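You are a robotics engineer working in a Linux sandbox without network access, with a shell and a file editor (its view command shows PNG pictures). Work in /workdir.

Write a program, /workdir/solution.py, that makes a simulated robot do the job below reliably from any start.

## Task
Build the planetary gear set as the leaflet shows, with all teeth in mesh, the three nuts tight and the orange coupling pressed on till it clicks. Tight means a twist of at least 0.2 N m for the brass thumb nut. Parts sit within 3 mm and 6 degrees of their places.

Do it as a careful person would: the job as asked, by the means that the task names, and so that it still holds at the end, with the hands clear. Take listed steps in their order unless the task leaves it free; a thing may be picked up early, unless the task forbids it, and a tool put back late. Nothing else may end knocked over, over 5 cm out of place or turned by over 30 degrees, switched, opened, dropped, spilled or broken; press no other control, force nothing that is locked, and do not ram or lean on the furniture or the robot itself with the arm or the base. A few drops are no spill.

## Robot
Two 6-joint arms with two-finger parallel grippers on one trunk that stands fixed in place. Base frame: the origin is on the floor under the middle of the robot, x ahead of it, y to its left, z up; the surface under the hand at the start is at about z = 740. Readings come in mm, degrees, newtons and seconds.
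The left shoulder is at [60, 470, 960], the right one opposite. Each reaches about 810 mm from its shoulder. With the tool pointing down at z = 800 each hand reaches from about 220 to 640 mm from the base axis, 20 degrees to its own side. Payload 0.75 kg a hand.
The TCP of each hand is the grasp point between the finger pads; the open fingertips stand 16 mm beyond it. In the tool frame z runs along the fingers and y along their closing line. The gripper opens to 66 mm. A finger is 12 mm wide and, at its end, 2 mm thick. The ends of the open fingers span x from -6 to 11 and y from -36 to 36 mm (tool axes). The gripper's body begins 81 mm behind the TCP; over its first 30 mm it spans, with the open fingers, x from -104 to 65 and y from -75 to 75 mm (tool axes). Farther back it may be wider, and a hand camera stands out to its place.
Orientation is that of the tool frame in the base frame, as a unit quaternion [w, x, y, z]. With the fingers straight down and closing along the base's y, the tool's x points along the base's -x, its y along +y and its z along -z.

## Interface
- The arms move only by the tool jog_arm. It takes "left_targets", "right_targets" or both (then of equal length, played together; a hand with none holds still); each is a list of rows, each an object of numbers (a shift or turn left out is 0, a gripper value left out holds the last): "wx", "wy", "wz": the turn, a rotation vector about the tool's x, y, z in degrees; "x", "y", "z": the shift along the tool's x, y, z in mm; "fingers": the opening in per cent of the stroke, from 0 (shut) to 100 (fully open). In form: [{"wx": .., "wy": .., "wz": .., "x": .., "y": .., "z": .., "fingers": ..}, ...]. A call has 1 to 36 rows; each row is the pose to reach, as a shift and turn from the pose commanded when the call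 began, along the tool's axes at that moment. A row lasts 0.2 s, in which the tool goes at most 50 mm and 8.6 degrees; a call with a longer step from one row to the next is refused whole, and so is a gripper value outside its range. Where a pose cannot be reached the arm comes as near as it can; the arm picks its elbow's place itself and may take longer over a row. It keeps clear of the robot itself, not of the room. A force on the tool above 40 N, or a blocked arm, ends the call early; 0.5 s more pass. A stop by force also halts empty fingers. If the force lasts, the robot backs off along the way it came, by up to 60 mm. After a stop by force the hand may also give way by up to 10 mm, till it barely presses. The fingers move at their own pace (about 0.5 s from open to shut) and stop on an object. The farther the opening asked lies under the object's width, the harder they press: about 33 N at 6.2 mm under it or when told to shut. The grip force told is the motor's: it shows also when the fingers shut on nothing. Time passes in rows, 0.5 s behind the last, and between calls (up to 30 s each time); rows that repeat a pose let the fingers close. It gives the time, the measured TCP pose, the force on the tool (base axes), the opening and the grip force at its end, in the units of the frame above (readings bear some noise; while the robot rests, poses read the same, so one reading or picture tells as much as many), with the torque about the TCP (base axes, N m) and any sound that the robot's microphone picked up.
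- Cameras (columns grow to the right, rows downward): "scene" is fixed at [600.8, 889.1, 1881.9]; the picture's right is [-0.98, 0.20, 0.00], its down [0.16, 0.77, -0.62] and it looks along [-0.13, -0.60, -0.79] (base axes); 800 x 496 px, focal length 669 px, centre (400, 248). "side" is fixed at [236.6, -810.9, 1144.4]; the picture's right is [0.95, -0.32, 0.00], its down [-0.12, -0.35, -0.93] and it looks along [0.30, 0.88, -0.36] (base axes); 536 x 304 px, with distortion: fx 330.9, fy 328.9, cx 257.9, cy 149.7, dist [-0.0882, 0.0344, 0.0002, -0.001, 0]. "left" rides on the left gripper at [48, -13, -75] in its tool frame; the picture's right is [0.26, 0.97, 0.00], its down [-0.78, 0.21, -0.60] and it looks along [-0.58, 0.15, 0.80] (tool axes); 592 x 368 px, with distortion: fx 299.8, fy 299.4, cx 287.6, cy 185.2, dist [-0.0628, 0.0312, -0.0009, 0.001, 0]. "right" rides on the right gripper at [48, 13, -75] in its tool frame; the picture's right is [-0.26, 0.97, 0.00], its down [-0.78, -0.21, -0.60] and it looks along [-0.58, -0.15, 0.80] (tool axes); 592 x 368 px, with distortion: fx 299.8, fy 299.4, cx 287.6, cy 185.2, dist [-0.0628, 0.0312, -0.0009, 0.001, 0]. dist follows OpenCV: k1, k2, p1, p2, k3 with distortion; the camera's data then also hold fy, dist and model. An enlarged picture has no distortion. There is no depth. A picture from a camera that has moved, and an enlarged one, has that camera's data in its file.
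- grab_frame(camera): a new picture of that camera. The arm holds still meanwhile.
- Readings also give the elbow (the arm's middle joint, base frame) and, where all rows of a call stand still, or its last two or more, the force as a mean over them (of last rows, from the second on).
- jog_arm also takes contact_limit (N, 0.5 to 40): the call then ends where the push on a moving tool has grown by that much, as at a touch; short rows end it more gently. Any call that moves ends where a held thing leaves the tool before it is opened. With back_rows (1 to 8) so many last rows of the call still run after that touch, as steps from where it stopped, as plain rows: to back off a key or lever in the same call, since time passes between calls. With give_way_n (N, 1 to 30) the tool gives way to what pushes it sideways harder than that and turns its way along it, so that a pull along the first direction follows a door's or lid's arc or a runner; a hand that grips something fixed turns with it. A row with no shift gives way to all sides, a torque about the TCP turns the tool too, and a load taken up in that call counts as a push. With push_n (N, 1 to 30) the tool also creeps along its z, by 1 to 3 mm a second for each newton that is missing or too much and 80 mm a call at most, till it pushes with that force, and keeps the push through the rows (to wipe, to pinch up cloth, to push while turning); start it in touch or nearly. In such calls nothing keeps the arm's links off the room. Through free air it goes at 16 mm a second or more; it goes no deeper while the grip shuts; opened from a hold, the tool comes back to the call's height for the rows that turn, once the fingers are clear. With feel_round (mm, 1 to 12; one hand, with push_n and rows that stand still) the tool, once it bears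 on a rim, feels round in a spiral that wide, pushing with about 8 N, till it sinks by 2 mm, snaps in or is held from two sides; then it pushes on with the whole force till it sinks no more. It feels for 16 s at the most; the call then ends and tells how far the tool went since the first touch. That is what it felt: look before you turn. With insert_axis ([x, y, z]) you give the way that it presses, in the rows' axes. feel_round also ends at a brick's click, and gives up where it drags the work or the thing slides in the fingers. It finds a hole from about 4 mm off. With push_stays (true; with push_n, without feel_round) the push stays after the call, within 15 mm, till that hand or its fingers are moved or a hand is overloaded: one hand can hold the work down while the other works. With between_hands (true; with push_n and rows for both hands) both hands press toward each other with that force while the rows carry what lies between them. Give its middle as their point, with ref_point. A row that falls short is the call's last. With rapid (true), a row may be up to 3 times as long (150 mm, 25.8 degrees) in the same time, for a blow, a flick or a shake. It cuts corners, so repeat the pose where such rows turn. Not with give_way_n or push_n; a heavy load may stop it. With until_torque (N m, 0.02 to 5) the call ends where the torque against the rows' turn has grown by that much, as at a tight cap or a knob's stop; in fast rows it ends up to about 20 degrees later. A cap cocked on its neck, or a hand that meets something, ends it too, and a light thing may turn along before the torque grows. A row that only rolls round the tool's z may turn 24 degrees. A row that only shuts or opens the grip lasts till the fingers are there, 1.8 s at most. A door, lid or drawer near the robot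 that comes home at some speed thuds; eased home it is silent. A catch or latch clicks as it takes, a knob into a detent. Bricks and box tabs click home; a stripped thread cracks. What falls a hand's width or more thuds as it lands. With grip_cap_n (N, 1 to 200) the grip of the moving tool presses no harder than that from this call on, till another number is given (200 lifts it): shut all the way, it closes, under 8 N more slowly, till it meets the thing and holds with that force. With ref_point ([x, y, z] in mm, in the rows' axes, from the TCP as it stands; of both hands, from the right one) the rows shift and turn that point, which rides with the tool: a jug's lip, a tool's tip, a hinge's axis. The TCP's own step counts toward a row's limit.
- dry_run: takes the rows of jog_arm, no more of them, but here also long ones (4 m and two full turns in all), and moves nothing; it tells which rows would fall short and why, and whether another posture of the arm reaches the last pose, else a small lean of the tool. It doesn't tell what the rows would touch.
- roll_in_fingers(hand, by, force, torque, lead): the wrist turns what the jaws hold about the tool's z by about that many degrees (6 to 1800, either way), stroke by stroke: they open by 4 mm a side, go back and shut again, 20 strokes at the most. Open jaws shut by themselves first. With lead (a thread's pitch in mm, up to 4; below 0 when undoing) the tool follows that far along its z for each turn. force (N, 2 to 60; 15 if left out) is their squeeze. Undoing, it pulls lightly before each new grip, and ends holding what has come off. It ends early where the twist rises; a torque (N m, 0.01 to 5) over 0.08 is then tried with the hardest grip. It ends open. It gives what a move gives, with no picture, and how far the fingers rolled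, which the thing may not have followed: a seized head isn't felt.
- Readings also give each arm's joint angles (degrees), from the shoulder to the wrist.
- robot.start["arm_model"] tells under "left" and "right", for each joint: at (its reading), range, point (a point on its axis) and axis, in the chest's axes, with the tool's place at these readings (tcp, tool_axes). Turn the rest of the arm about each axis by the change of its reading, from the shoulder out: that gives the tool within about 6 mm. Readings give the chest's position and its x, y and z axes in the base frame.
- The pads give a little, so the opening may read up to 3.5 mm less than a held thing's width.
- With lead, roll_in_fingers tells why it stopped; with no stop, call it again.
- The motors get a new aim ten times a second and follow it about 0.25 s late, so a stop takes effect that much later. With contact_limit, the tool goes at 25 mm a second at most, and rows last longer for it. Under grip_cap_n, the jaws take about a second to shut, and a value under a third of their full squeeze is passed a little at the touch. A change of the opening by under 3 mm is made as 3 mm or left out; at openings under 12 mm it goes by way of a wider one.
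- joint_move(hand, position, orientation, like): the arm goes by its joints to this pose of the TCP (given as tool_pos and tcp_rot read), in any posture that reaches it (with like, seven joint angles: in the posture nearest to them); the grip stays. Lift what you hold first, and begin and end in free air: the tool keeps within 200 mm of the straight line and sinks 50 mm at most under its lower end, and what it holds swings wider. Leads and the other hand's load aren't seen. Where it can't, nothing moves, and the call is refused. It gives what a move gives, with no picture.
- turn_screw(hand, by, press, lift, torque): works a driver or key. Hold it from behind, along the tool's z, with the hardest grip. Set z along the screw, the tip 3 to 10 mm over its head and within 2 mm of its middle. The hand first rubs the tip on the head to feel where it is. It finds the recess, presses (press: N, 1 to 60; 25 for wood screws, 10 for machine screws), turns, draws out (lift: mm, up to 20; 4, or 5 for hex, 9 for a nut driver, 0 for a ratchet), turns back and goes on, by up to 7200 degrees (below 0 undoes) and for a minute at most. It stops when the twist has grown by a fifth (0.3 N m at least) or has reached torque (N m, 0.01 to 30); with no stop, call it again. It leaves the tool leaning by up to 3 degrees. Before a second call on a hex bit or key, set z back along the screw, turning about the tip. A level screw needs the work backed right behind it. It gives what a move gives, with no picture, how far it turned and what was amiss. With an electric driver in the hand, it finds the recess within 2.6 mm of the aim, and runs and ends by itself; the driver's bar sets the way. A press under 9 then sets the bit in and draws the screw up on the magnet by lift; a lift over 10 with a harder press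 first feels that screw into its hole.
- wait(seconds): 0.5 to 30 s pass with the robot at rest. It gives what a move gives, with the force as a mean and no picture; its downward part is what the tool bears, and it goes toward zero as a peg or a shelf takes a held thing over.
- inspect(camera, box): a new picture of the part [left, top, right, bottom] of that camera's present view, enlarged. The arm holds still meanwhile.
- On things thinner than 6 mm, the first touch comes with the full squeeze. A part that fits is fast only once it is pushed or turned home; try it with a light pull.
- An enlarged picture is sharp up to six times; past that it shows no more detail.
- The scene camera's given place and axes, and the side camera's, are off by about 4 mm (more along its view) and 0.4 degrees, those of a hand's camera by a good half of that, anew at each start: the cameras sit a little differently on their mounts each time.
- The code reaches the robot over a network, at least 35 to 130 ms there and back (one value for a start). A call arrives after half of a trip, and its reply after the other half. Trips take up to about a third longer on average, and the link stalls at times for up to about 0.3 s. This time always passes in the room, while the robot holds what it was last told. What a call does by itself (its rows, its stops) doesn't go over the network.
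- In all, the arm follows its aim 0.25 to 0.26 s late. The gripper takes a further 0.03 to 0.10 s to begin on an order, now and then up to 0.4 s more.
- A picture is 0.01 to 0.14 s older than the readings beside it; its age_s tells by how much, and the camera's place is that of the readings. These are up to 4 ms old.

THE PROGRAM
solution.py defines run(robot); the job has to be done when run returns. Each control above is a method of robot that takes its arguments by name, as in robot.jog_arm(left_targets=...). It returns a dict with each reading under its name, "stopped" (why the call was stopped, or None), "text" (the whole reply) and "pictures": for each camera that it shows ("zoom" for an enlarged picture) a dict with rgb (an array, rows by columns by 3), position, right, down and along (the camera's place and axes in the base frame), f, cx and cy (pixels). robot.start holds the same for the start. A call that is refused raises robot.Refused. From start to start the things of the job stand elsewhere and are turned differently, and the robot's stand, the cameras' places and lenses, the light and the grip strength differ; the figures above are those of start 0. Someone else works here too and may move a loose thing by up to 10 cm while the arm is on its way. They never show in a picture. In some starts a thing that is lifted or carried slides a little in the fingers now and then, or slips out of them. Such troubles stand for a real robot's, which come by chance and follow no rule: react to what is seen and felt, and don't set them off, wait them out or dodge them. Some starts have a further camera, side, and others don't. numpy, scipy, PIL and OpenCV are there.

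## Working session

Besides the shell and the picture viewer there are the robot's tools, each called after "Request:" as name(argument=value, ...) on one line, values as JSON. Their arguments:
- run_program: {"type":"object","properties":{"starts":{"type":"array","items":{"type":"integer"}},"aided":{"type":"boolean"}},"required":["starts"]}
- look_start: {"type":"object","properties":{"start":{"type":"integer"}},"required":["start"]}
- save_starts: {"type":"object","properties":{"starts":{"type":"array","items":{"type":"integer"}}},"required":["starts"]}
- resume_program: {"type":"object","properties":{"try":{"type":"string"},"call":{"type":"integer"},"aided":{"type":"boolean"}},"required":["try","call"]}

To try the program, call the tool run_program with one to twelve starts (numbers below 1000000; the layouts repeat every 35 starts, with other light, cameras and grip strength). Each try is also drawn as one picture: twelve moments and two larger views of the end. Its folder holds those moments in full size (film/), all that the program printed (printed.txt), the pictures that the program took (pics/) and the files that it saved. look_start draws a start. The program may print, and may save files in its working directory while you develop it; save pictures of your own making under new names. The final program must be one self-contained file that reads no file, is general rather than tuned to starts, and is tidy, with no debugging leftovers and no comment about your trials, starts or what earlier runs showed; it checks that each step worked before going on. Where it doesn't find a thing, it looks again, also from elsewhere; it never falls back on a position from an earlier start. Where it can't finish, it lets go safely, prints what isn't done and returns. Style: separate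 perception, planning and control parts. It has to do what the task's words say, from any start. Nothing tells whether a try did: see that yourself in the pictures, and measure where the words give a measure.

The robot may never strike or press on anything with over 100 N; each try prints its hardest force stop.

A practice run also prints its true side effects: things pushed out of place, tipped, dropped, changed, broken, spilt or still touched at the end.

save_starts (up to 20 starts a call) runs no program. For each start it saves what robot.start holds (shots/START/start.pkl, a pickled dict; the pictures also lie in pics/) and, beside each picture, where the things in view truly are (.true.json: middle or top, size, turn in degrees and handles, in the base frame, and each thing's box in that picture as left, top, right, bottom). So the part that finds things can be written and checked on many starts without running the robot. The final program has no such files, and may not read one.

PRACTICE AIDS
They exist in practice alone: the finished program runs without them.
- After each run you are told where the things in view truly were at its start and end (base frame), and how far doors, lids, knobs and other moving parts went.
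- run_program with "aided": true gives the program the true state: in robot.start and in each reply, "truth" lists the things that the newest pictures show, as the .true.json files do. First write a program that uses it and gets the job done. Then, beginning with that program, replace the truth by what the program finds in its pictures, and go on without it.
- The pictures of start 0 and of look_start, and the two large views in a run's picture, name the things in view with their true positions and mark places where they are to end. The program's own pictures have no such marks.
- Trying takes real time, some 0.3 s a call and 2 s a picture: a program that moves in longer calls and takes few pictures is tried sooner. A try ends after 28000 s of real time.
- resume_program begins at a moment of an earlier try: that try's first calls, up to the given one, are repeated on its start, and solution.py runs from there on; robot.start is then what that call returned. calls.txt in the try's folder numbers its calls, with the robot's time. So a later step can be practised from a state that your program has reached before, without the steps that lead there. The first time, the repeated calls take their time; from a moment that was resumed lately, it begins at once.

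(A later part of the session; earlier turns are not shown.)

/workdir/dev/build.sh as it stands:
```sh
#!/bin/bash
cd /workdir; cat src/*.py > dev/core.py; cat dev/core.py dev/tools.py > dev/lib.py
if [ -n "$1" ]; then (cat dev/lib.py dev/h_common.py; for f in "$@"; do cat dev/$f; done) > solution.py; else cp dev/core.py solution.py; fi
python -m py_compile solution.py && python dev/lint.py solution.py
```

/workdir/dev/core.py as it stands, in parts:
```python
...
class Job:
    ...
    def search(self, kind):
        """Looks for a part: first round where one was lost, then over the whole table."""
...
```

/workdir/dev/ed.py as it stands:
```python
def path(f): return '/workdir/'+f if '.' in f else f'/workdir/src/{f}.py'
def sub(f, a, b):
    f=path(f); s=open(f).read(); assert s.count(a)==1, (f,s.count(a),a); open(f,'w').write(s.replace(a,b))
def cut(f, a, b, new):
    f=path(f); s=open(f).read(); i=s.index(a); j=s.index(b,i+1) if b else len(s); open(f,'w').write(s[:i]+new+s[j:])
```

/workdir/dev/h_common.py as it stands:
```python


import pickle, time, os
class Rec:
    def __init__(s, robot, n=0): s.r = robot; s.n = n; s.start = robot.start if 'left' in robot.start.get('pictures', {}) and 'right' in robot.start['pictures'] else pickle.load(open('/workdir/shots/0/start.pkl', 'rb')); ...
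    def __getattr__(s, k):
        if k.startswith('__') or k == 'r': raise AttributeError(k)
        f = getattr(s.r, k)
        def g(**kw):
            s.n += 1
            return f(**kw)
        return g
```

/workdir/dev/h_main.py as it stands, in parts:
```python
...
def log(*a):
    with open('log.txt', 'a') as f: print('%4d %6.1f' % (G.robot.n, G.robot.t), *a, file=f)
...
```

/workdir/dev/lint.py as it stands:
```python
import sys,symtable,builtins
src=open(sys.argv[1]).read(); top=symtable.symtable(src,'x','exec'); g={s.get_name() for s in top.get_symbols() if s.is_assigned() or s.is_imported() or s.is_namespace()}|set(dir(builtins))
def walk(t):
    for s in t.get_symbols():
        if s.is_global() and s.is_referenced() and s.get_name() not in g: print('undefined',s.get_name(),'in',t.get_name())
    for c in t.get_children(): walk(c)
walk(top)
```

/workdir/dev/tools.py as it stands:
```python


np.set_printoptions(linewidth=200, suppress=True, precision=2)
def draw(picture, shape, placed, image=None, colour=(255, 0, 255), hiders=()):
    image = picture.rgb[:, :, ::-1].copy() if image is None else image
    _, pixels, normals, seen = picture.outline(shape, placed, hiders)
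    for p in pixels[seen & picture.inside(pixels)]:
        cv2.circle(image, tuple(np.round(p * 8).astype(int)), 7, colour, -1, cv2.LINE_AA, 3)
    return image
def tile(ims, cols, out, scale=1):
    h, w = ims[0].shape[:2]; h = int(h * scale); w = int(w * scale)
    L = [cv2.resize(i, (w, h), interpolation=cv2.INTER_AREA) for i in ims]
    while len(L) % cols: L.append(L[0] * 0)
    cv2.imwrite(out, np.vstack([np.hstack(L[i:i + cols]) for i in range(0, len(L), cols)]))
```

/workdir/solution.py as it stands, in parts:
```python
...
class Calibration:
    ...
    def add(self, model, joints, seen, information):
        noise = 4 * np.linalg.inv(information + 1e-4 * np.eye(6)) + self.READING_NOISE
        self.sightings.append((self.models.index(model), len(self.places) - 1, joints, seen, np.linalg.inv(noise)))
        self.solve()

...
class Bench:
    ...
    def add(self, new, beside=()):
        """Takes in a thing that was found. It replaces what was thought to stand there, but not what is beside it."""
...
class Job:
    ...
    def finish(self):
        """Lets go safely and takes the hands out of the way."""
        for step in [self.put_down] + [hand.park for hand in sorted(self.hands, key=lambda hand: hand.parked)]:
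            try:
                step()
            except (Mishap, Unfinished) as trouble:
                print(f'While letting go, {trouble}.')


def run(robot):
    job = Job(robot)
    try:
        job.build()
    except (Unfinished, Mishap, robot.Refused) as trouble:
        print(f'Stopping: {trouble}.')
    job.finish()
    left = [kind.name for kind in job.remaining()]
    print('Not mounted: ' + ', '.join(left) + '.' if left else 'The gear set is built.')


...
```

View /workdir/runs/057_start151/film.png

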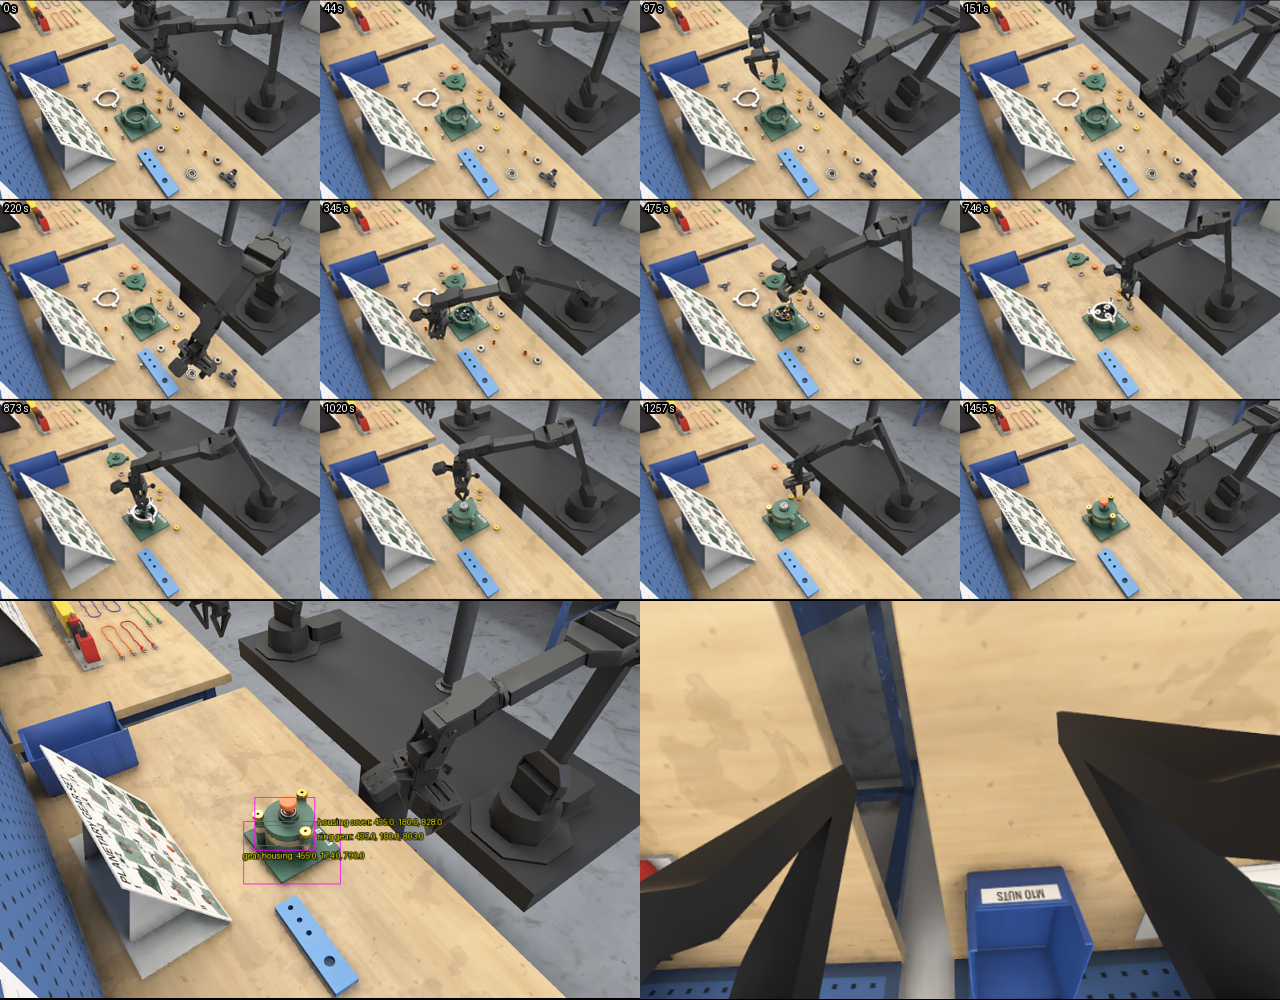

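```bash
cd /workdir; grep -n "MISHAP" runs/057_start147/log.txt runs/057_start146/log.txt runs/057_start152/log.txt runs/057_start153/log.txt; n=$(grep "does not sit" runs/057_start147/log.txt | head -1 | awk '{print $1}'); W=150 dev/lg 057_start147 $((n-45)) $((n+85)) ' asm 0\.[0-9]* n[0-9]* \[.*\] carrier [0-9.]* [-0-9.]*$' | cut -c1-150
```

```text
runs/057_start147/log.txt:75: 118  196.9 !! MISHAP the large bearing is not where it was
runs/057_start147/log.txt:299: 496  769.9 !! MISHAP the ring gear caught on its way in
runs/057_start147/log.txt:306: 508  787.3 !! MISHAP the ring gear does not sit in its place
runs/057_start147/log.txt:335: 539  835.2 !! MISHAP the ring gear caught on its way in
runs/057_start147/log.txt:342: 551  854.2 !! MISHAP the ring gear does not sit in its place
runs/057_start146/log.txt:346: 596  919.4 !! MISHAP the carrier top slipped out of the fingers
runs/057_start146/log.txt:378: 641  978.9 !! MISHAP the carrier top caught on its way in
runs/057_start152/log.txt:224: 378  536.1 !! MISHAP the planet gear does not sit in its place
runs/057_start153/log.txt:124: 223  347.1 !! MISHAP the fingers missed the planet pin
 466 722.8 sink 40.0 [0.3 0.5 40.7 -0.2 0.1 -0.3] F [-0.4 -0.3 -0.5]
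 467 722.8 held 0.75 n79 [-0. 0.1 -0.1 0.1 -0. 0.1]
 470 726.9 sink 10.5 [-0.7 0.3 16.1 -0.1 0.3 -0.2] F [-14. 14.7 5.1]
 471 728.5 sink 7.0 [-0.9 0.4 15.1 -0.4 0.4 -0.3] F [-10.2 9. 8.9]
 472 728.5 held 0.80 n64 [0.5 0.3 0.4 -0.3 -0.3 0.4]
 473 732.5 ! work 1.5 4 [0.4 0.7 14.3 -0.1 -0. -0.] F [1.2 -1. 2.5]
 474 733.5 sink 10.5 [0.2 0.7 14.1 0. 0. -0.1] F [-3.6 0.9 4.5]
 475 734.9 sink 7.0 [0. 0.5 13.9 -0.1 0.1 -0.2] F [-7. 4.6 11.3]
 476 734.9 held 0.82 n64 [-0.3 -0.2 0.1 -1.4 1.5 0.4]
 477 738.9 ! work 3.0 6 [-0.1 0.4 13.4 0.1 -0.3 -0.7] F [3.9 -3.2 5.4]
 478 739.9 sink 10.5 [-0.2 0.4 13.4 -0.3 -0.2 -0.5] F [-2.1 1.6 5.3]
 479 739.9 held 0.85 n65 [-0.1 -0. 0.1 -1.2 1.5 0.7]
 480 743.9 ! work 1.5 9 [-0.1 0.4 12.9 0. -0.1 -0.2] F [1.7 -1.2 7.8]
 481 744.9 sink 10.5 [-0.3 0.5 12.7 -0.3 0.1 -0.1] F [-0.4 -1.1 8.]
 482 744.9 held 0.84 n64 [-0.1 -0.1 0.1 -1.1 1.6 0.1]
 483 746.7 sink 1.8 [-0.4 0.3 12.6 -0.3 0.3 -0.3] F [-16.3 14.9 11.3]
 484 746.7 held 0.85 n63 [0.1 -0. 0.1 -1.1 1.3 0.2]
 485 750.7 ! work 1.5 4 [0.4 0.7 13.2 -0.1 -0.1 0.1] F [-0.3 -0.9 4.8]
 486 752.5 sink 1.8 [-0.4 0.3 12.4 -0.1 0.3 -0.3] F [-7. 5.7 14.9]
 487 752.5 held 0.84 n60 [0. -0.1 0.3 -1.4 1.2 0.2]
 488 756.5 ! work 3.0 6 [0.4 0.6 12.8 -0. -0.1 -0.3] F [-0.7 0.7 4.2]
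 489 758.3 sink 1.8 [-0.2 0.3 12.5 -0.5 0.3 -0.2] F [-9.7 6.3 15.5]
 490 758.3 held 0.85 n63 [-0.2 -0.1 0.2 -1. 1.4 0.2]
 491 762.4 ! work 1.5 9 [0.6 0.8 12.9 -0.2 0. 0.2] F [-2.2 1.1 9.8]
 492 764.1 sink 1.8 [-0. 0.5 12.4 -0.6 0.5 0.1] F [-5.3 2.4 16.2]
 493 764.1 held 0.84 n64 [-0.4 -0.3 -0.1 -0.9 1.2 0.]
 494 768.1 ! work 3.0 9 [0.5 0.7 12.5 0. -0.2 -0.2] F [1.3 -3.2 10.9]
 495 769.9 sink 1.8 [0.3 0.7 12.3 -0.3 0. -0.] F [-8.4 6.4 16.4]
 496 769.9 held 0.86 n67 [-0.6 -0.4 -0.1 -1.1 1.8 0.1]
 496 769.9 !! MISHAP the ring gear caught on its way in
 502 776.2 seated 0.89 n110 [-0.4 -0.1 12.1 -1.2 2.1 -0.1]
 505 781.5 seated 0.85 n143 [-0.4 -0.3 11.8 -1.5 2.2 0.2]
 508 787.3 seated 0.87 n130 [0.1 0.4 12.8 -1. 2.1 -0.]
 508 787.3 !! MISHAP the ring gear does not sit in its place
 508 787.3 CHECK housing
 511 794.1 ~off l [3.2 -2.4 3.] [-0.01, 0.21, -0.94, -0.01, 0.12, -0.21] sag [0.1, -0.0, -0.2, -0.1, -0.2, 0.0] True
 512 794.1 TIPPING carrier 0.34 56.7 ('0.64 n589', array([1.1, 0.7, 0.7, 6. , -3.3, -0.2]))
 512 794.1 MOUNT left ring gear (467 161) cost 1.7 head 23 lean 0 -> (467 161)
 514 802.5 seated 0.91 n72 [-0. 0.4 12.6 -1.1 1.8 -0.1]
 514 802.5 loose 0.91 [0. 0.1 -0.5 -0.1 -0.2 0.2]
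 517 806.8 gripped w 12.1 F 33.4 err [-0.6 -0.7 -1.]
 518 806.8 held 0.84 n31 [0.6 0.9 0.6 0.3 0.1 -0.4]
 519 808.6 sink 21.5 [0.9 0.7 18.2 0.1 -0.2 0.6] F [-6.7 3.6 -3.4]
 520 808.6 held 0.89 n32 [0.1 0.6 -0.1 -0.8 -0.3 -0.6]
 524 811.8 sink 10.5 [0. 1.1 12.8 0.1 0.2 0.3] F [-2.2 1.1 6.2]
 525 811.8 held 0.88 n32 [-0.1 0.4 1.1 -0.1 1. -0.4]
 526 813.6 sink 2.0 [-0. 0.7 10.9 0.6 0.3 0.3] F [-17.4 11.7 16.]
 527 813.6 held 0.81 n31 [0.4 0.1 0. -0.3 -0. -0.3]
 528 817.6 ! work 1.5 4 [0.7 1. 10.4 0.4 -0.2 -0.] F [-1.6 1.2 10.8]
 529 819.2 sink 2.0 [0.5 0.9 10.2 0.4 -0.1 -0.] F [-6. 4.2 16.6]
 530 819.2 held 0.82 n32 [0.3 -0.2 -0.4 -0.1 -0.5 0.]
 531 823.2 ! work 3.0 6 [0.9 1.2 8.9 0.6 -0.2 -0.3] F [4.8 -1.9 15.1]
 532 824.6 sink 2.0 [0.7 1.1 8.8 0.6 -0.1 -0.1] F [-6. 4.3 17.3]
 533 824.6 held 0.80 n31 [0.1 -0.3 0.6 -0.3 -0.4 0.]
 534 828.7 ! work 1.5 9 [0.9 0.6 9. 0.3 -0. 0.1] F [1.3 -0.5 18.3]
 535 830.0 sink 2.0 [0.8 0.6 9.1 0.5 0. 0.2] F [-9.9 6.9 17.1]
 536 830.0 held 0.79 n32 [0.2 0.2 0. -0.1 -0.7 -0.3]
 537 834.1 ! work 3.0 9 [1.1 1.1 7.7 0.5 -0.2 -0.4] F [4.2 -2.1 16.4]
 538 835.2 sink 2.0 [0.9 0.9 7.6 0.4 -0.2 -0.3] F [-3.1 4.4 17.9]
 539 835.2 held 0.76 n32 [0.1 -0.3 0.9 -0.2 -0.4 0.1]
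 539 835.2 !! MISHAP the ring gear caught on its way in
 545 841.9 seated 0.88 n86 [-0.3 0.3 11.8 0.4 2.2 -0.1]
 548 848.3 seated 0.84 n143 [-0.4 -0.1 11.4 0.1 2.6 0.2]
 551 854.2 seated 0.88 n129 [0. 0.5 12.2 0.4 2.6 -0.]
 551 854.2 !! MISHAP the ring gear does not sit in its place
 551 854.2 CHECK housing
 555 861.1 TIPPING carrier 0.33 56.3 ('0.64 n584', array([0.8, 0.8, 1.1, 5.5, -2.9, -0.]))
 555 861.1 MOUNT left ring gear (468 160) cost 2.3 head 38 lean 0 -> (468 161)
 557 870.5 seated 0.90 n77 [-0.5 0.6 12. 0.4 2.4 -0.]
 557 870.5 loose 0.90 [0.2 0. 0.2 -0. -0.2 0.2]
 560 875.0 gripped w 12.1 F 33.2 err [-0.4 -0.2 -0.2]
 561 875.0 held 0.83 n28 [0.3 1.6 0.2 0.3 0.1 -1.]
 562 876.9 sink 21.5 [0.5 0.8 18.2 0.3 -0.4 0.2] F [-7.6 4.7 -4.3]
 563 876.9 held 0.86 n28 [0. 0.6 -0.7 0.5 -0.4 -0.3]
 567 879.9 sink 10.5 [0.9 1.1 7.7 0.1 -0.3 -0.] F [-1.4 0.4 -1.1]
 568 879.9 held 0.87 n28 [0. 0.2 -0.1 0.2 -0.3 -0.1]
 569 881.8 sink -3.0 [0.2 0.5 0.8 0.2 0. -0.] F [1.1 -0.9 13.]
 570 881.8 held 0.88 n29 [-0.1 0.3 0. 0.3 -0.1 -0.2]
 576 888.0 seated 0.89 n79 [0.2 -0.2 0.4 -0.1 -0.2 0.]
 576 888.0 MOUNT left sun gear shaft (445 279) cost 0.0 head -26 lean 0 -> (467 161)
 578 893.0 loose 0.73 [-5.9 -3. -0.1 0.1 0.1 0.]
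 581 897.2 gripped w 13.5 F 33.3 err [0.1 -0.7 -0.6]
 583 899.0 held 0.75 n106 [-0.4 0.4 0.6 0. 0.3 -2.9]
 585 903.7 held 0.75 n105 [-0. 0. 0. 0. -0. -0.1]
 589 906.7 sink 11.8 [-0.6 -0.2 11.9 -0. 0.1 -0.2] F [1.2 0.6 3.6]
 590 907.7 sink 8.0 [-0.6 -0.1 6.4 0.2 -0.1 0.1] F [0.6 -0.6 3.3]
 591 909.3 sink -3.0 [0.1 -0.3 0.4 0.1 -0.2 0.] F [-8.9 7.6 7.2]
```

```bash
cd /workdir; cat > /tmp/st6.py <<'EOF'
import glob,re
rows=[]
for f in sorted(glob.glob('runs/05[0-7]*/log.txt')):
    L=open(f).read().split('\n')
    for i,l in enumerate(L):
        m=re.search(r'MESH True \[(.*?)\]',l)
        if m:
            e=[float(x) for x in m[1].split(',')]
            w=[];hs=[];mis=''
            for x in L[i+2:]:
                if re.search(r' (MOUNT|CARRY|DRAG|SEARCH|RELAY) ',x): break
                mm=re.search(r'! work \S+ \S+ \[(.*?)\]',x)
                if mm: w.append(round(float(mm[1].split()[2])))
                if 'MISHAP' in x: mis+=x.split('ring gear')[-1][:12]
            rows.append((max(map(abs,e)),f[5:-8],l.split()[0],e,w,mis))
for r in sorted(rows): print(*r[1:])
EOF
python /tmp/st6.py; W=150 dev/lg 057_start147 440 470 | cut -c1-150
```

```text
055_start126 466 [0.4, 0.2, 0.4] [] 
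053_start116 452 [0.1, -0.1, -0.5] [] 
057_start148 484 [0.5, -0.2, -0.6] [] 
057_start150 482 [0.4, -0.2, 0.6] [] 
057_start153 434 [0.3, -0.6, 0.6] [] 
053_start120 486 [0.8, 0.1, -0.1] [39, 33, 34, 34, 34]  caught on i
053_start120 546 [0.8, 0.0, -0.1] [] 
052_start103 431 [0.9, 0.6, 0.4] [40] 
055_start139 518 [-0.1, 0.6, 0.9] [28] 
052_start106 412 [1.0, -0.8, 0.1] [40] 
053_start115 554 [-0.7, 0.8, -1.0] [13, 12, 11, 12, 11]  caught on i does not si
050_start88 554 [1.1, 0.5, -0.0] []  slipped out
052_start111 553 [-1.1, 0.1, 0.3] [] 
050_start92 452 [-1.3, -1.3, -0.0] [] 
052_start107 442 [1.2, 1.3, 0.5] [] 
052_start134 509 [1.3, -1.1, 0.9] [33, 11, 4] 
053_start145 615 [-0.6, 1.3, 0.8] [] 
057_start149 376 [1.3, -0.1, -0.5] [32] 
055_start132 555 [1.3, 1.1, 1.4] [29] 
055_start138 464 [0.5, 0.9, 1.4] [43, 41, 41, 41]  caught on i slipped out
055_start140 451 [1.4, 0.6, 0.6] [48, 43, 44, 37] 
050_start89 487 [-0.3, 0.4, 1.5] [40, 14, 8, -3]  does not si
057_start146 536 [0.0, -1.5, -1.0] [] 
053_start122 491 [-1.2, 0.2, -1.6] [41, 38] 
050_start93 540 [-0.6, -0.5, -1.7] [48, 40, 10] 
052_start109 490 [-1.1, 0.2, -1.7] [] 
053_start114 395 [1.4, -1.7, 1.1] [] 
050_start100 544 [-1.8, 0.9, -0.3] [42] 
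055_start133 619 [-1.8, 1.1, -0.9] [] 
050_start87 513 [-2.1, 0.8, -2.0] [] 
055_start136 467 [2.2, 1.6, 1.9] [] 
057_start142 458 [1.8, 1.1, 2.2] [] 
057_start144 509 [-2.2, 0.7, -0.8] [] 
057_start151 442 [0.3, -1.8, -2.3] []  slipped out
055_start128 516 [0.8, -2.4, 1.1] [] 
057_start143 640 [0.5, 0.1, 2.4] [40] 
057_start151 464 [0.1, -1.8, -2.4] [] 
057_start154 425 [1.5, -0.4, -2.5] [31] 
050_start99 623 [-0.4, 2.6, 0.6] [41] 
052_start124 465 [-2.0, -1.6, -2.6] [] 
057_start152 509 [-2.7, -0.0, 0.7] [39, 34, 23] 
050_start90 408 [1.1, 1.0, 3.0] [46, 43, 34, 12] 
055_start127 475 [3.0, -0.0, 0.7] []  slipped out does not si
055_start130 618 [-0.6, 1.2, -3.0] [38] 
053_start113 525 [3.2, 0.1, -0.8] [] 
050_start91 899 [-3.3, 0.2, -1.2] [40, 24, 7, 7, 6, 6]  caught on i
050_start98 694 [0.8, 1.0, 3.3] [] 
052_start112 462 [-0.5, 3.6, 0.9] [] 
052_start123 560 [3.6, 2.8, 3.2] [] 
050_start95 551 [3.7, -0.7, 0.2] [] 
053_start119 413 [-2.5, -4.0, -2.9] [] 
055_start131 693 [4.1, -0.0, -1.6] [] 
053_start117 429 [1.6, -1.4, 4.3] [] 
053_start118 478 [-1.2, 1.4, 4.3] [] 
052_start105 505 [-3.6, -4.5, -3.7] []  slipped out does not si
052_start101 555 [2.5, 4.7, 4.7] [41] 
053_start141 462 [-0.4, -2.1, -4.8] [] 
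057_start147 451 [-0.2, -4.8, -4.9] [14, 13, 13, 13, 13, 13, 12]  caught on i does not si
055_start135 524 [1.0, 6.0, -0.9] [47, 39, 6] 
050_start121 589 [6.4, 3.7, 0.7] [] 
 440 676.2 held 0.85 n36 [-0.1 -0. -0.1 -0.2 0.1 -0.1]
 441 677.6 sink 6.0 [-0.1 -0.3 7.5 -0. 0. 0.1] F [-5.2 -6.7 -1.9]
 442 679.4 sink -3.0 [1.1 0.1 0.6 0. -0.1 0.2] F [-4.4 -5.7 0.4]
 448 697.8 asm 0.70 n258 [-0. -0. 0.] carrier 0.66 55.2
 449 697.8 seated 0.78 n80 [-0. 0.2 0.1 -0.6 -0.3 0.]
 450 697.8 seated 0.74 n81 [0.2 -0.1 0.3 0.6 -0.3 0.3]
 451 697.8 seated 0.81 n80 [0.4 -0.3 0.7 -0.1 -0.6 -0.3]
 451 697.8 MESH True [-0.2, -4.8, -4.9] carrier 0.66 55.2
 451 697.8 MOUNT left ring gear (291 -29) cost 6.9 head -118 lean 24 -> (468 161)
 453 704.9 loose 0.86 [0.2 0.5 0.2 0. -0.1 -0.]
 456 708.6 gripped w 12.1 F 32.8 err [0.1 0.5 -0.5]
 457 710.4 ~off l [-1.4 2.9 -9.6] [-0.04, 1.18, -0.27, 0.49, 0.34, -1.2] sag [0.0, 0.7, 0.4, 0.3, -0.0, -0.6] True
 458 710.4 held 0.51 n79 [0.3 0.2 -1. -0.2 0.7 0.6]
 460 717.8 held 0.79 n78 [0.8 1.3 0.3 0.9 -0.1 2.1]
 462 719.7 held 0.79 n79 [0.1 0.2 0.1 0.1 -0. 0.3]
 463 719.7 align [-0.8 0.2 53.1 0.4 0. 0.6] asm 0.70 n92 [-0.3 0.1 0.1] carrier 0.56 54.5
 465 720.9 align [-0.3 -0.2 51.4 -0.1 -0.1 -0.1] asm 0.73 n94 [-0.4 0.2 -0.1] carrier 0.56 54.8
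 466 722.8 sink 40.0 [0.3 0.5 40.7 -0.2 0.1 -0.3] F [-0.4 -0.3 -0.5]
 467 722.8 held 0.75 n79 [-0. 0.1 -0.1 0.1 -0. 0.1]
 469 724.6 align [0.1 0.5 23.9 0.1 0.6 -0.2] asm 0.70 n81 [-0.1 0.3 0.] carrier 0.52 55.4
 470 726.9 sink 10.5 [-0.7 0.3 16.1 -0.1 0.3 -0.2] F [-14. 14.7 5.1]
```

```bash
cd /workdir; dev/build.sh; wc -l solution.py; awk 'length>120' solution.py | wc -l; python - <<'EOF'
import ast,re,collections
s=open('solution.py').read(); t=ast.parse(s)
names=collections.Counter(re.findall(r'[A-Za-z_][A-Za-z_0-9]*',s))
defs=set()
for n in ast.walk(t):
    if isinstance(n,(ast.FunctionDef,ast.ClassDef)): defs.add(n.name)
    if isinstance(n,ast.Assign):
        for x in n.targets:
            for y in ast.walk(x):
                if isinstance(y,ast.Name): defs.add(y.id)
                if isinstance(y,ast.Attribute): defs.add(y.attr)
    if isinstance(n,(ast.Import,ast.ImportFrom)):
        for a in n.names: defs.add(a.asname or a.name)
print('used once:',[d for d in defs if names[d]<2])
for f in ast.walk(t):
    if isinstance(f,ast.FunctionDef):
        loads={n.id for n in ast.walk(f) if isinstance(n,ast.Name) and isinstance(n.ctx,ast.Load)}
        stores={n.id for n in ast.walk(f) if isinstance(n,ast.Name) and isinstance(n.ctx,ast.Store)}|{a.arg for a in f.args.args}
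        un=[x for x in stores-loads if x not in('_','self')]
        if un: print(f.name,un)
EOF
grep -n -i "open(\|truth\|debug\|TODO\|pickle\|\bstart [0-9]\|trial\|earlier run\|imwrite\|print(" solution.py; sed -n 1,60p solution.py
```

```text
2799 solution.py
0
used once: []
2763:            print(f'Trying again: {mishap}.')
2788:                print(f'While letting go, {trouble}.')
2796:        print(f'Stopping: {trouble}.')
2799:    print('Not mounted: ' + ', '.join(left) + '.' if left else 'The gear set is built.')
"""Builds the planetary gear set with two soft arms and their hand cameras.

Parts of the file: geometry, the parts' shapes, perception, planning, control, and the job itself.
Lengths are in mm and angles in degrees unless a name says otherwise. A pose is a 4 x 4 matrix.
"""
import collections
import copy
import functools
import itertools
import math
import re

import cv2
import numpy as np
from scipy.spatial import ConvexHull, cKDTree
from scipy.spatial.transform import Rotation

cv2.setNumThreads(1)

# ======================================================================== geometry

UP = np.array([0.0, 0.0, 1.0])


def turn(vector):
    """Rotation matrix of a rotation vector given in degrees."""
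    return cv2.Rodrigues(np.radians(np.asarray(vector, float)))[0]


def turn_vector(matrix):
    """Rotation vector, in degrees, of a rotation matrix."""
    return Rotation.from_matrix(matrix).as_rotvec(degrees=True)


def about_x(angle):
    return turn([angle, 0, 0])


def about_y(angle):
    return turn([0, angle, 0])


def about_z(angle):
    return turn([0, 0, angle])


def pose(rotation=None, position=(0, 0, 0)):
    matrix = np.eye(4)
    if rotation is not None:
        matrix[:3, :3] = rotation
    matrix[:3, 3] = position
    return matrix


def inverse(matrix):
    return pose(matrix[:3, :3].T, -matrix[:3, :3].T @ matrix[:3, 3])


def apply(matrix, points):
    return np.asarray(points, float) @ matrix[:3, :3].T + matrix[:3, 3]
```

```bash
cd /workdir; cat src/j_arm.py src/b_kinematics.py src/f_calib.py; sed -n 335,495p src/i_plan.py
```

```text
# ======================================================================== control

class Arm:
    """One arm with its gripper and camera. It is told true poses, and makes up for the joints' sag and friction."""

    STIFFNESS = np.array([1.05, 4.0, 4.0, 1.0, 2.5, 0.5])        # of the joints, in N m a degree

    def __init__(self, robot, model):
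        self.robot, self.model, self.side = robot, model, model.side
        start = robot.start['pictures'][self.side]
        self.lens = float(start['f']), np.array([start['cx'], start['cy']]), np.array(start['rgb'].shape[1::-1])
        self.extra_sag, self.extra_friction, self.sounds = np.zeros(6), np.zeros(6), []
        self.note(robot.start)
        self.lose_track()

    def read_pose(self, reply):
        w, x, y, z = reply[self.side + '_tcp_rot']
        return pose(Rotation.from_quat([x, y, z, w]).as_matrix(), reply[self.side + '_tool_pos'])

    def note(self, reply):
        self.reply, self.joints = reply, solve_joints(self.side, self.read_pose(reply))
        self.width, self.force = reply[self.side + '_gripper_width'], np.array(reply[self.side + '_wrist_force'])
        self.sounds += re.findall(r'\w+', str(reply.get('heard', '')))

    @property
    def tool(self):
        return self.model.tool(self.joints)

    def droop(self, joints):
        """How far each joint sags from its command, and how far friction makes it trail."""
        load = shoulder_load(self.side, joints)
        sag = np.array([0, 0.139 * load + 0.06, 0.35, 0, 0, 0]) + self.extra_sag
        friction = np.array([0.12, 0.315 + 0.062 * abs(load), 0.3, 0.1, 0.25, 0.15]) + self.extra_friction
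        return sag, np.maximum(friction, 0.03)

    def lose_track(self, stopped=False):
        """Guesses the commanded pose after a call that changed it by itself."""
        sag = 0 if stopped else self.droop(self.joints)[0]
        self.command, self.tracked = chain(self.side, self.joints - sag)[0], False

    def anchor(self):
        """In free air: tells the commanded pose outright, so that it is known again."""
        if not self.tracked:
            x, y, z, w = Rotation.from_matrix(self.command[:3, :3]).as_quat()
            try:
                self.note(self.robot.joint_move(hand=self.side, position=self.command[:3, 3].tolist(),
                                                orientation=[float(w), float(x), float(y), float(z)]))
                self.tracked = True
            except self.robot.Refused:
                pass

    def send(self, commands, opening=None, **options):
        """Plays commanded poses as rows; gives the reason if the call was stopped."""
        steps = []
        for command in commands:
            steps += between(steps[-1] if steps else self.command, command, 48, 8.3)
        for first in range(0, len(steps), 36):
            rows = [dict(zip(('x', 'y', 'z', 'wx', 'wy', 'wz'), pose_twist(inverse(self.command) @ step).tolist()))
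                    for step in steps[first:first + 36]]
            if opening is not None:
                rows[0]['fingers'] = float(np.clip(100 * opening / STROKE, 0, 100))
            self.note(self.robot.jog_arm(**{self.side + '_targets': rows}, **options))
            self.command = steps[first:first + 36][-1]
            if self.reply['stopped']:
                self.lose_track(stopped=True)
                return self.reply['stopped']
            if 'out of reach' in self.reply['text']:
                self.lose_track()
                return 'out of reach'
        return None

    def lead_for(self, joints, force):
        """How far the joints' commands must lead for the fingertips to push with this force."""
        tool, points, axes = chain(self.side, joints)
        return np.cross(axes, apply(tool, Gripper.PINCH) - points) @ force / 1000 / self.STIFFNESS

    def follow(self, path, free=True, forces=None, **options):
        """Takes the tool along true poses, a row each, pushing with the given forces if any.

        Moves in free air teach the arm its sag and friction.
        """
        sag, friction = self.droop(self.joints)
        last = self.joints
        way = np.clip((solve_joints(self.side, self.command) + sag - last) / friction, -1, 1)
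        commands = []
        for tool, force in zip(path, itertools.repeat(np.zeros(3)) if forces is None else forces):
            goal = self.model.joints_for(self.model.bent(tool, 6))
            (sag, friction), lead = self.droop(goal), self.lead_for(goal, force)
            way, last = np.clip(way + (goal - last) / 0.04, -1, 1), goal
            commands.append(chain(self.side, goal - sag + lead + np.clip(way + lead / 0.07, -1, 1) * friction)[0])
        stopped = self.send(commands, **options)
        if free and forces is None and not stopped and within_limits(last) and np.abs(self.joints - last).max() < 5:
            miss = (self.joints - last) * (np.abs(way) > 0.99)
            scatter = np.clip(miss, -0.3, 0.3)
            self.extra_sag = np.clip(self.extra_sag + 0.3 * scatter + 0.8 * (miss - scatter), -4, 4)
            self.extra_friction = np.clip(self.extra_friction - 0.08 * scatter * way, -0.4, 0.5)
        return stopped

    def glide(self, goal, step=12.0, **options):
        """Moves straight to a pose, slowing down toward its end."""
        start = self.tool
        near = between(goal, start, min(step, 4.0), 1.5)[0]
        return self.follow(between(start, near, step) + between(near, goal, 2.0, 0.8), **options)

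    def grip(self, opening, **options):
        """Moves the fingers alone."""
        return self.send([self.command], opening, **options)

    def look(self, points=None, margin=0.1):
        """A picture from the hand's camera, enlarged round the given points."""
        focal, centre, size = self.lens
        low, high = np.zeros(2), size
        if points is not None:
            seen = apply(inverse(self.tool @ self.model.mount), points)
            pixels = np.clip(seen[:, :2] / np.maximum(seen[:, 2:], 1) * focal + centre, 0, size)
            low, high = pixels.min(0), pixels.max(0)
        box = size * np.clip(np.max((high - low) / size) * (1 + 2 * margin), 1 / 6, 1)
        corner = np.clip((low + high - box) / 2, 0, size - box)
        reply = self.robot.inspect(camera=self.side, box=[int(v) for v in np.r_[corner, corner + box]])
        picture = Picture(reply['pictures']['zoom'], self.model, self.width)
        self.joints = picture.joints
        return picture


# ======================================================================== the arms' geometry

TABLE = 740.0
DOWN = np.diag([-1.0, 1.0, -1.0])                  # the tool with its fingers straight down
POINTING = np.array([[0, 0, 1.0], [0, 1, 0], [-1, 0, 0]])
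SHOULDERS = {'left': np.array([60.0, 470.0, 960.0]), 'right': np.array([60.0, -470.0, 960.0])}
UPPER_ARM, FOREARM, HAND = np.array([59.55, 0.0, 300.0]), 300.0, 199.73
JOINT_LOW, JOINT_HIGH = np.array([-150, -90, 19, -120, 9, -165]), np.array([150, 69, 150, 120, 122, 165])
MOUNTS = {'left': twist_pose([47.79, -12.69, -74.18, -31.146, -23.974, 72.444]),      # the cameras, in the tool's frame
          'right': twist_pose([47.63, 12.66, -75.35, -25.665, -33.362, 100.802])}
STROKE, TIP = 66.0, 16.0                           # the gripper's opening; the fingertips beyond the TCP


def chain(side, joints):
    """The tool's pose at these joint angles, and a point on each joint's axis with its direction."""
    shoulder, waist = SHOULDERS[side], about_z(joints[0])
    upper = waist @ about_y(joints[1])
    elbow = shoulder + upper @ UPPER_ARM
    fore = upper @ about_y(joints[2] - 90) @ about_x(joints[3])
    wrist = elbow + fore[:, 0] * FOREARM
    hand = fore @ about_y(joints[4]) @ about_x(joints[5])
    points = np.array([shoulder, shoulder, elbow, elbow, wrist, wrist])
    axes = np.array([UP, waist[:, 1], waist[:, 1], fore[:, 0], fore[:, 1], hand[:, 0]])
    return pose(hand @ POINTING, wrist + hand[:, 0] * HAND), points, axes


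def solve_joints(side, tool):
    """Joint angles for a pose of the tool; beyond the arm's reach, those of the stretched arm."""
    x, y, z = tool[:3, 3] - tool[:3, 2] * HAND - SHOULDERS[side]
    upper, bend = math.hypot(*UPPER_ARM), math.atan2(UPPER_ARM[0], UPPER_ARM[2])
    span = min(max(math.hypot(x, y, z), 20.0), upper + FOREARM - 1e-6)
    lift = math.acos((upper ** 2 + span ** 2 - FOREARM ** 2) / (2 * upper * span)) + math.atan2(z, math.hypot(x, y))
    inner = math.acos((upper ** 2 + FOREARM ** 2 - span ** 2) / (2 * upper * FOREARM))
    arm = np.degrees([math.atan2(y, x), math.pi / 2 - bend - lift, math.pi - inner + bend])
    m = (about_z(arm[0]) @ about_y(arm[1] + arm[2] - 90)).T @ tool[:3, :3] @ POINTING.T
    wrist = [math.atan2(m[1, 0], -m[2, 0]), math.acos(min(max(m[0, 0], -1), 1)), math.atan2(m[0, 1], m[0, 2])]
    return np.r_[arm, np.degrees(wrist)]


def within_limits(joints):
    return bool(np.all(joints > JOINT_LOW) and np.all(joints < JOINT_HIGH))


def shoulder_load(side, joints, weight=0.0):
    """The torque, in N m, with which the arm and a weight in its hand bear on the shoulder."""
    tool, points, _ = chain(side, joints)
    return np.array([points[2], points[4], tool[:3, 3]] - points[0]) @ polar(1, joints[0]) @ [9.2, 12.5, weight] / 1000


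def trunk_gap(tool):
    """How far the gripper stays in front of the space that the robot keeps free round its own body."""
    points = apply(tool, Gripper.UNDERSIDE[:10])
    return float(np.min(points[:, 0] - np.interp(points[:, 2], (820, 980), (188, 110))))


def leaning(heading, lean=0.0):
    """The tool with its camera's side away from heading and its fingers leaning toward heading."""
    return about_z(heading) @ about_y(-lean) @ DOWN


def twists_at(frame, points, axes):
    """Twists, in this frame, of turning by one degree about each of the axes."""
    shifts = np.radians(np.cross(axes, frame[:3, 3] - points))
    return np.hstack([shifts @ frame[:3, :3], axes @ frame[:3, :3]]).T


def twists_from(frame, other):
    """The matrix that takes a small twist in the other frame to the same motion in this frame."""
    shifts = np.vstack([frame[:3, :3].T @ other[:3, :3], np.zeros((3, 3))])
    return np.hstack([shifts, twists_at(frame, other[:3, 3], other[:3, :3].T)])


class ArmModel:
    """Where an arm's tool and camera truly are: errors of its base, its joints' zeros and its camera's mount."""

    SPREAD = np.array([5, 5, 2, 0.4, 0.4, 0.4, 1, 1, 1.5, 3, 3, 3, 2, 2, 2, 0.25, 0.25, 0.25])

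    def __init__(self, side):
        self.side = side
        self.adopt(np.zeros(18))

    def adopt(self, errors):
        shoulder = pose(position=SHOULDERS[self.side])
        self.errors, self.zeros = errors, errors[6:12]
        self.base = shoulder @ twist_pose(errors[:6]) @ inverse(shoulder)
        self.mount = MOUNTS[self.side] @ twist_pose(errors[12:])

    def tool(self, joints):
        return self.base @ chain(self.side, joints + self.zeros)[0]

    def joints_for(self, tool):
        return solve_joints(self.side, inverse(self.base) @ tool) - self.zeros

    def reaches(self, tool):
        joints = self.joints_for(tool)
        free = within_limits(joints) and within_limits(joints + self.zeros)
        return free and trunk_gap(chain(self.side, joints)[0]) > 0

    def bent(self, tool, least):
        """The pose itself, or one tipped down till the wrist is bent this far: a straight wrist would flip over."""
        for _ in range(60):
            joints = self.joints_for(tool)
            if joints[4] + min(0.0, self.zeros[4]) > least and abs(joints[3]) < 135:
                break
            tool = pose(turn(polar(1, joints[0] + 90)) @ tool[:3, :3], tool[:3, 3])
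        return tool

    def sensitivity(self, joints, frame):
        """How each error moves the camera, as twists in the given frame."""
        tool, points, axes = chain(self.side, joints + self.zeros)
        return np.hstack([twists_from(frame, pose(position=SHOULDERS[self.side])),
                          twists_at(frame, apply(self.base, points), axes @ self.base[:3, :3].T),
                          twists_from(frame, self.base @ tool @ self.mount)])


class Calibration:
    """Works out both arms' errors and the housing's places from the pictures in which the housing was measured."""

    READING_NOISE = np.diag(np.square([0.25, 0.25, 0.25, 0.05, 0.05, 0.05]))

    def __init__(self, models):
        self.models, self.places, self.sightings = models, [], []

    @property
    def housing(self):
        return self.places[-1]

    def housing_moved(self, roughly):
        self.places.append(upright([roughly[0, 3], roughly[1, 3], TABLE], yaw_of(roughly)))

    def add(self, model, joints, seen, information):
        noise = 4 * np.linalg.inv(information + 1e-4 * np.eye(6)) + self.READING_NOISE
        self.sightings.append((self.models.index(model), len(self.places) - 1, joints, seen, np.linalg.inv(noise)))
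        self.solve()

    def solve(self):
        size = 36 + 3 * len(self.places)
        stiffness = np.r_[np.tile(ArmModel.SPREAD, 2), np.full(size - 36, 100.0)] ** -2
        for trust in (1e6, 100.0, 25.0, 25.0):
            errors = np.concatenate([model.errors for model in self.models] + [np.zeros(size - 36)])
            normal, pull = np.diag(stiffness), -stiffness * errors
            for arm, place, joints, seen, weight in self.sightings:
                model, housing = self.models[arm], self.places[place]
                misfit = pose_twist(inverse(housing) @ model.tool(joints) @ model.mount @ seen)
                slope = np.zeros((6, size))
                slope[:, 18 * arm:18 * arm + 18] = model.sensitivity(joints, housing)
                slope[:, 36 + 3 * place:39 + 3 * place] = -np.eye(6)[:, [0, 1, 5]]
                weighted = slope.T @ weight / (1 + misfit @ weight @ misfit / trust)
                normal += weighted @ slope
                pull -= weighted @ misfit
            step = np.linalg.solve(normal, pull)
            for arm, model in enumerate(self.models):
                model.adopt(model.errors + step[18 * arm:18 * arm + 18])
            self.places = [place @ upright([x, y, 0], yaw)
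                           for place, (x, y, yaw) in zip(self.places, step[36:].reshape(-1, 3))]
    """The parts near the housing that only a leaning hand reaches, each with the ways to take it."""
    return {thing: ways_to_take(arms, bench, thing) for thing in bench.loose()
            if thing.kind is not RING and thing.gap_to(bench.housing.position) < 260
            and min(reach_of(arm.side, thing.position) for arm in arms) > 590}


def shut_in(far, placed):
    """Those of the far parts that the gear set keeps the hands from, once it is built at this place."""
    built = apply(placed, BUILT)
    return [thing for thing, tools in far.items()
            if tools and all(Gripper(thing.kind.grip[0] + 12).clearance(tool, built) < 4 for tool in tools)]


def plan_fetching(arms, builder, bench):
    """The best way to get a part from behind the housing while that can still be done."""
    return cheapest(plan_clearing(arms, builder, bench, thing, thing.crown)
                    for thing in shut_in(far_parts(arms, bench), bench.housing.pose) if not bench.in_housing(thing))


def plan_housing(arms, builder, bench):
    """What it takes to make an arm the builder: a drag of the housing, which may be none, and its cost."""
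    def cost_at(placed):
        cost = housing_cost(builder.side, placed)
        if cost < math.inf:
            plate = apply(placed, HOUSING.shape.hulls[-1])
            cost += 15 * len(shut_in(far, placed)) + handover_cost(gaps_to(plate, handovers))
        return cost

    housing, handovers, far = bench.housing, handover_spots(builder, bench), far_parts(arms, bench)
    stay = Plan(cost_at(housing.pose), None, builder, housing, None, housing.pose)
    return cheapest([stay, plan_drag(builder, bench, housing, lambda goal: 2 + cost_at(goal), 22)])


def choose_builder(arms, bench):
    def cost(arm):
        plan = plan_housing(arms, arm, bench)
        fetching = sum(min(stretch(arm.side, thing.kind, thing.position), EXTRA_MOVE) for thing in bench.loose())
        return fetching + (plan.cost if plan else 100 + reach_of(arm.side, bench.housing.position))

    return min(arms, key=cost)


def plan_slide(arms, builder, bench, thing):
    """The best way to draw a part that is too far to be lifted well toward one of the arms."""
    def cost_at(arm, goal):
        return stretch(arm.side, thing.kind, goal[:3, 3]) + 15 * (arm is not builder)

    if min(stretch(arm.side, thing.kind, thing.position) for arm in arms) < 5:
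        return None
    return cheapest(plan_drag(arm, bench, thing, functools.partial(cost_at, arm), 60) for arm in arms)


def plan_rake(arms, bench, thing):
    """The best way to draw the carrier top nearer with a fingertip in one of its holes."""
    obstacles, plans = obstacles_round(bench, thing, thing.pose), []
    for arm, hole, lean in itertools.product(arms, PIN_HOLES, LEANS):
        handle = Thing(TOP_HOLE, thing.pose @ pose(position=[*hole, 0]))
        for take in grasps(arm.model, handle, lean, obstacles, 0.0):
            goal = shifted(handle.pose, polar(-45, take.heading))
            cost = take.cost + grasp_cost(arm.model, TOP_HOLE, goal, take, 20, 12, obstacles, 0.0)
            ground = np.vstack([thing.crown, apply(goal, TOP_HOLE.bounds * 2)])
            blockers = [other for other in bench.things
                        if other is not thing and gaps_to(ground, other.crown).min() < 4]
            if all(other in bench.movable() for other in blockers):
                grasp = take._replace(side=hole)
                plans.append(Plan(cost + price_of(blockers), 'rake', arm, thing, grasp, goal, blockers, ground))
    return cheapest(plans)


def plan_part(arms, builder, bench, things):
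    """The next step toward mounting one of these like parts; detours are weighed only if simpler ways are awkward."""
    plan = cheapest(plan_mounting(arms, bench, thing) for thing in things)
    things = [plan.thing] if plan else things
    if not plan and things[0].kind is RING and (slide := plan_slide(arms, builder, bench, things[0])):
        return slide
    if not plan or plan.cost > EXTRA_MOVE + 2:
        plan = cheapest([plan] + [plan_relay(arms, builder, bench, thing) for thing in things])
    for thing in things if not plan or plan.cost > 3 * EXTRA_MOVE else ():
        movable = [other for other in bench.movable() if other is not thing]
        straight = plan_mounting(arms, bench.imagine([other for other in bench.things if other not in movable]), thing)
        plan = cheapest([plan, straight and with_blockers(straight, movable),
                         plan_relay(arms, builder, bench, thing, movable)])
    plan = plan or cheapest(plan_slide(arms, builder, bench, thing) for thing in things)
    return plan or (plan_rake(arms, bench, things[0]) if things[0].kind is CARRIER_TOP else None)


def first_step(arms, builder, bench, plan, depth=2):
    """The plan itself, or the first step toward getting a part out of its way."""
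    if not plan or not plan.blockers:
        return plan
    step = cheapest(plan_clearing(arms, builder, bench, blocker, plan.ground) for blocker in plan.blockers)
    if step or not depth:
        return step
    slide = cheapest(plan_slide(arms, builder, bench, blocker) for blocker in plan.blockers)
    return first_step(arms, builder, bench, slide, depth - 1)


def next_step(planner, arms, builder, bench, *arguments):
    """The first step of the planner's best plan whose way can be cleared; None if there is none."""
    bench.stuck = []
    while plan := planner(arms, builder, bench, *arguments):
        if step := first_step(arms, builder, bench, plan):
            return step
        bench.stuck += plan.blockers
    return None


def within_reach(model, tool, weight=0.0):
    """The pose itself, or one nearer to the shoulder, farther from the trunk or tipped down, as the arm needs."""
    inward = unit((SHOULDERS[model.side] - tool[:3, 3]) * [1, 1, 0])
    for _ in range(60):
        joints = model.joints_for(tool)
        if joints[2] > 22 and shoulder_load(model.side, joints, weight) < MOST_LOAD + 0.2:
            break
        tool = shifted(tool, 3 * inward)
    return model.bent(shifted(tool, [max(0.0, -trunk_gap(chain(model.side, joints)[0])), 0, 0]), 11)


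def hover_pose(model, tool, rise, obstacles):
    """A pose at least rise over the tool's, at which the fingers can open all the way."""
    for extra in range(0, 120, 10):
        hover = within_reach(model, shifted(tool, UP * (rise + extra)))
        if Gripper(STROKE).clearance(hover, obstacles) >= 7:
            break
    return hover


def least_height(tool, load, obstacles):
    """How high the tool must be for the points of load, given in its frame, to pass over the obstacles."""
    points = apply(tool, load)
    under = np.linalg.norm(points[:, None, :2] - obstacles[:, :2], axis=2) < 48
    tops = np.where(under, obstacles[:, 2], TABLE).max(1, initial=TABLE + 10)
    return tool[2, 3] + np.max(tops + 18 - points[:, 2])


def route(model, start, goal, bench, held, hold):
    """A path from start to goal, over the things on the table and in front of what stands behind them."""
    load, weight = Gripper.UNDERSIDE, held.kind.weight if held else 0.0
    if held:
        load = np.vstack([load, apply(hold, held.kind.bounds - UP * held.kind.sway)])
    leave, arrive, clutter = start, goal, bench.table.clutter
    if len(clutter):
        width = 60 + (2 * held.kind.radius if held else 0)
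        gaps, nearest = cKDTree(clutter[:, :2]).query(np.linspace(start[:2, 3], goal[:2, 3], 25))
        if gaps.min() < min(width + 30, gaps[0] - 5, gaps[-1] - 5):
            front = clutter[nearest, 0].min() - width
            leave, arrive = (shifted(end, [min(0.0, front - end[0, 3]), 0, 0]) for end in (start, goal))
    first, last = model.joints_for(leave), model.joints_for(arrive)
    count = math.ceil(max(np.max(np.abs(last - first) / [4, 4, 5, 5, 5, 6]),
                          np.linalg.norm(arrive[:3, 3] - leave[:3, 3]) / 28)) + 1
    across = [pose(model.tool(first + (last - first) * share)[:3, :3], leave[:3, 3] + (arrive - leave)[:3, 3] * share)
              for share in 0.5 - 0.5 * np.cos(np.pi * np.arange(1, count + 1) / count)]
    level = between(start, leave) + across + between(arrive, goal)
    obstacles = bench.obstacles(held)[::3]
    floor = max(least_height(within_reach(model, tool, weight), load, obstacles) for tool in [start] + level)
    up, *level = (within_reach(model, shifted(tool, UP * max(0.0, floor - tool[2, 3])), weight)
                  for tool in [start] + level)
    near = between(goal, level[-1], 5.0)[0]
    return between(start, up, 22) + level + between(level[-1], near, 18) + between(near, goal, 2.0)
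```

```bash
cd /workdir/dev; cat > e.py <<'EOF'
from ed import *
sub('l_job','''        for step in [self.put_down] + [hand.park for hand in sorted(self.hands, key=lambda hand: hand.parked)]:
            try:
                step()
            except (Mishap, Unfinished) as trouble:
''','''        for step in [self.put_down] * 3 + [hand.park for hand in sorted(self.hands, key=lambda hand: hand.parked)]:
            try:
                step()
            except (Mishap, Unfinished, self.hands[0].robot.Refused) as trouble:
''')
sub('l_job','''    except (Unfinished, Mishap, robot.Refused) as trouble:
        print(f'Stopping''','''    except Exception as trouble:                    # whatever stops the job, the hands must still let go
        print(f'Stopping''')
EOF
python e.py; cd ..; dev/build.sh; python -c "
import importlib.util as u; s=u.spec_from_file_location('s','solution.py'); m=u.module_from_spec(s); s.loader.exec_module(m); print(m.run)"; awk 'length>120' solution.py | wc -l; tail -24 solution.py; rm -rf /tmp/src_058; cp -r src /tmp/src_058; cp solution.py /tmp/solution_058.py
```

```text
<function run at 0x7fe1d201d440>
0
            kind = self.remaining()[0]
            steps[kind] += 1
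            if steps[kind] > 14 + 4 * kind.count:
                raise Unfinished(f'the {kind.name} failed too often')
            self.attempt(self.advance, kind)

    def finish(self):
        """Lets go safely and takes the hands out of the way."""
        for step in [self.put_down] * 3 + [hand.park for hand in sorted(self.hands, key=lambda hand: hand.parked)]:
            try:
                step()
            except (Mishap, Unfinished, self.hands[0].robot.Refused) as trouble:
                print(f'While letting go, {trouble}.')


def run(robot):
    job = Job(robot)
    try:
        job.build()
    except Exception as trouble:                    # whatever stops the job, the hands must still let go
        print(f'Stopping: {trouble}.')
    job.finish()
    left = [kind.name for kind in job.remaining()]
    print('Not mounted: ' + ', '.join(left) + '.' if left else 'The gear set is built.')
```

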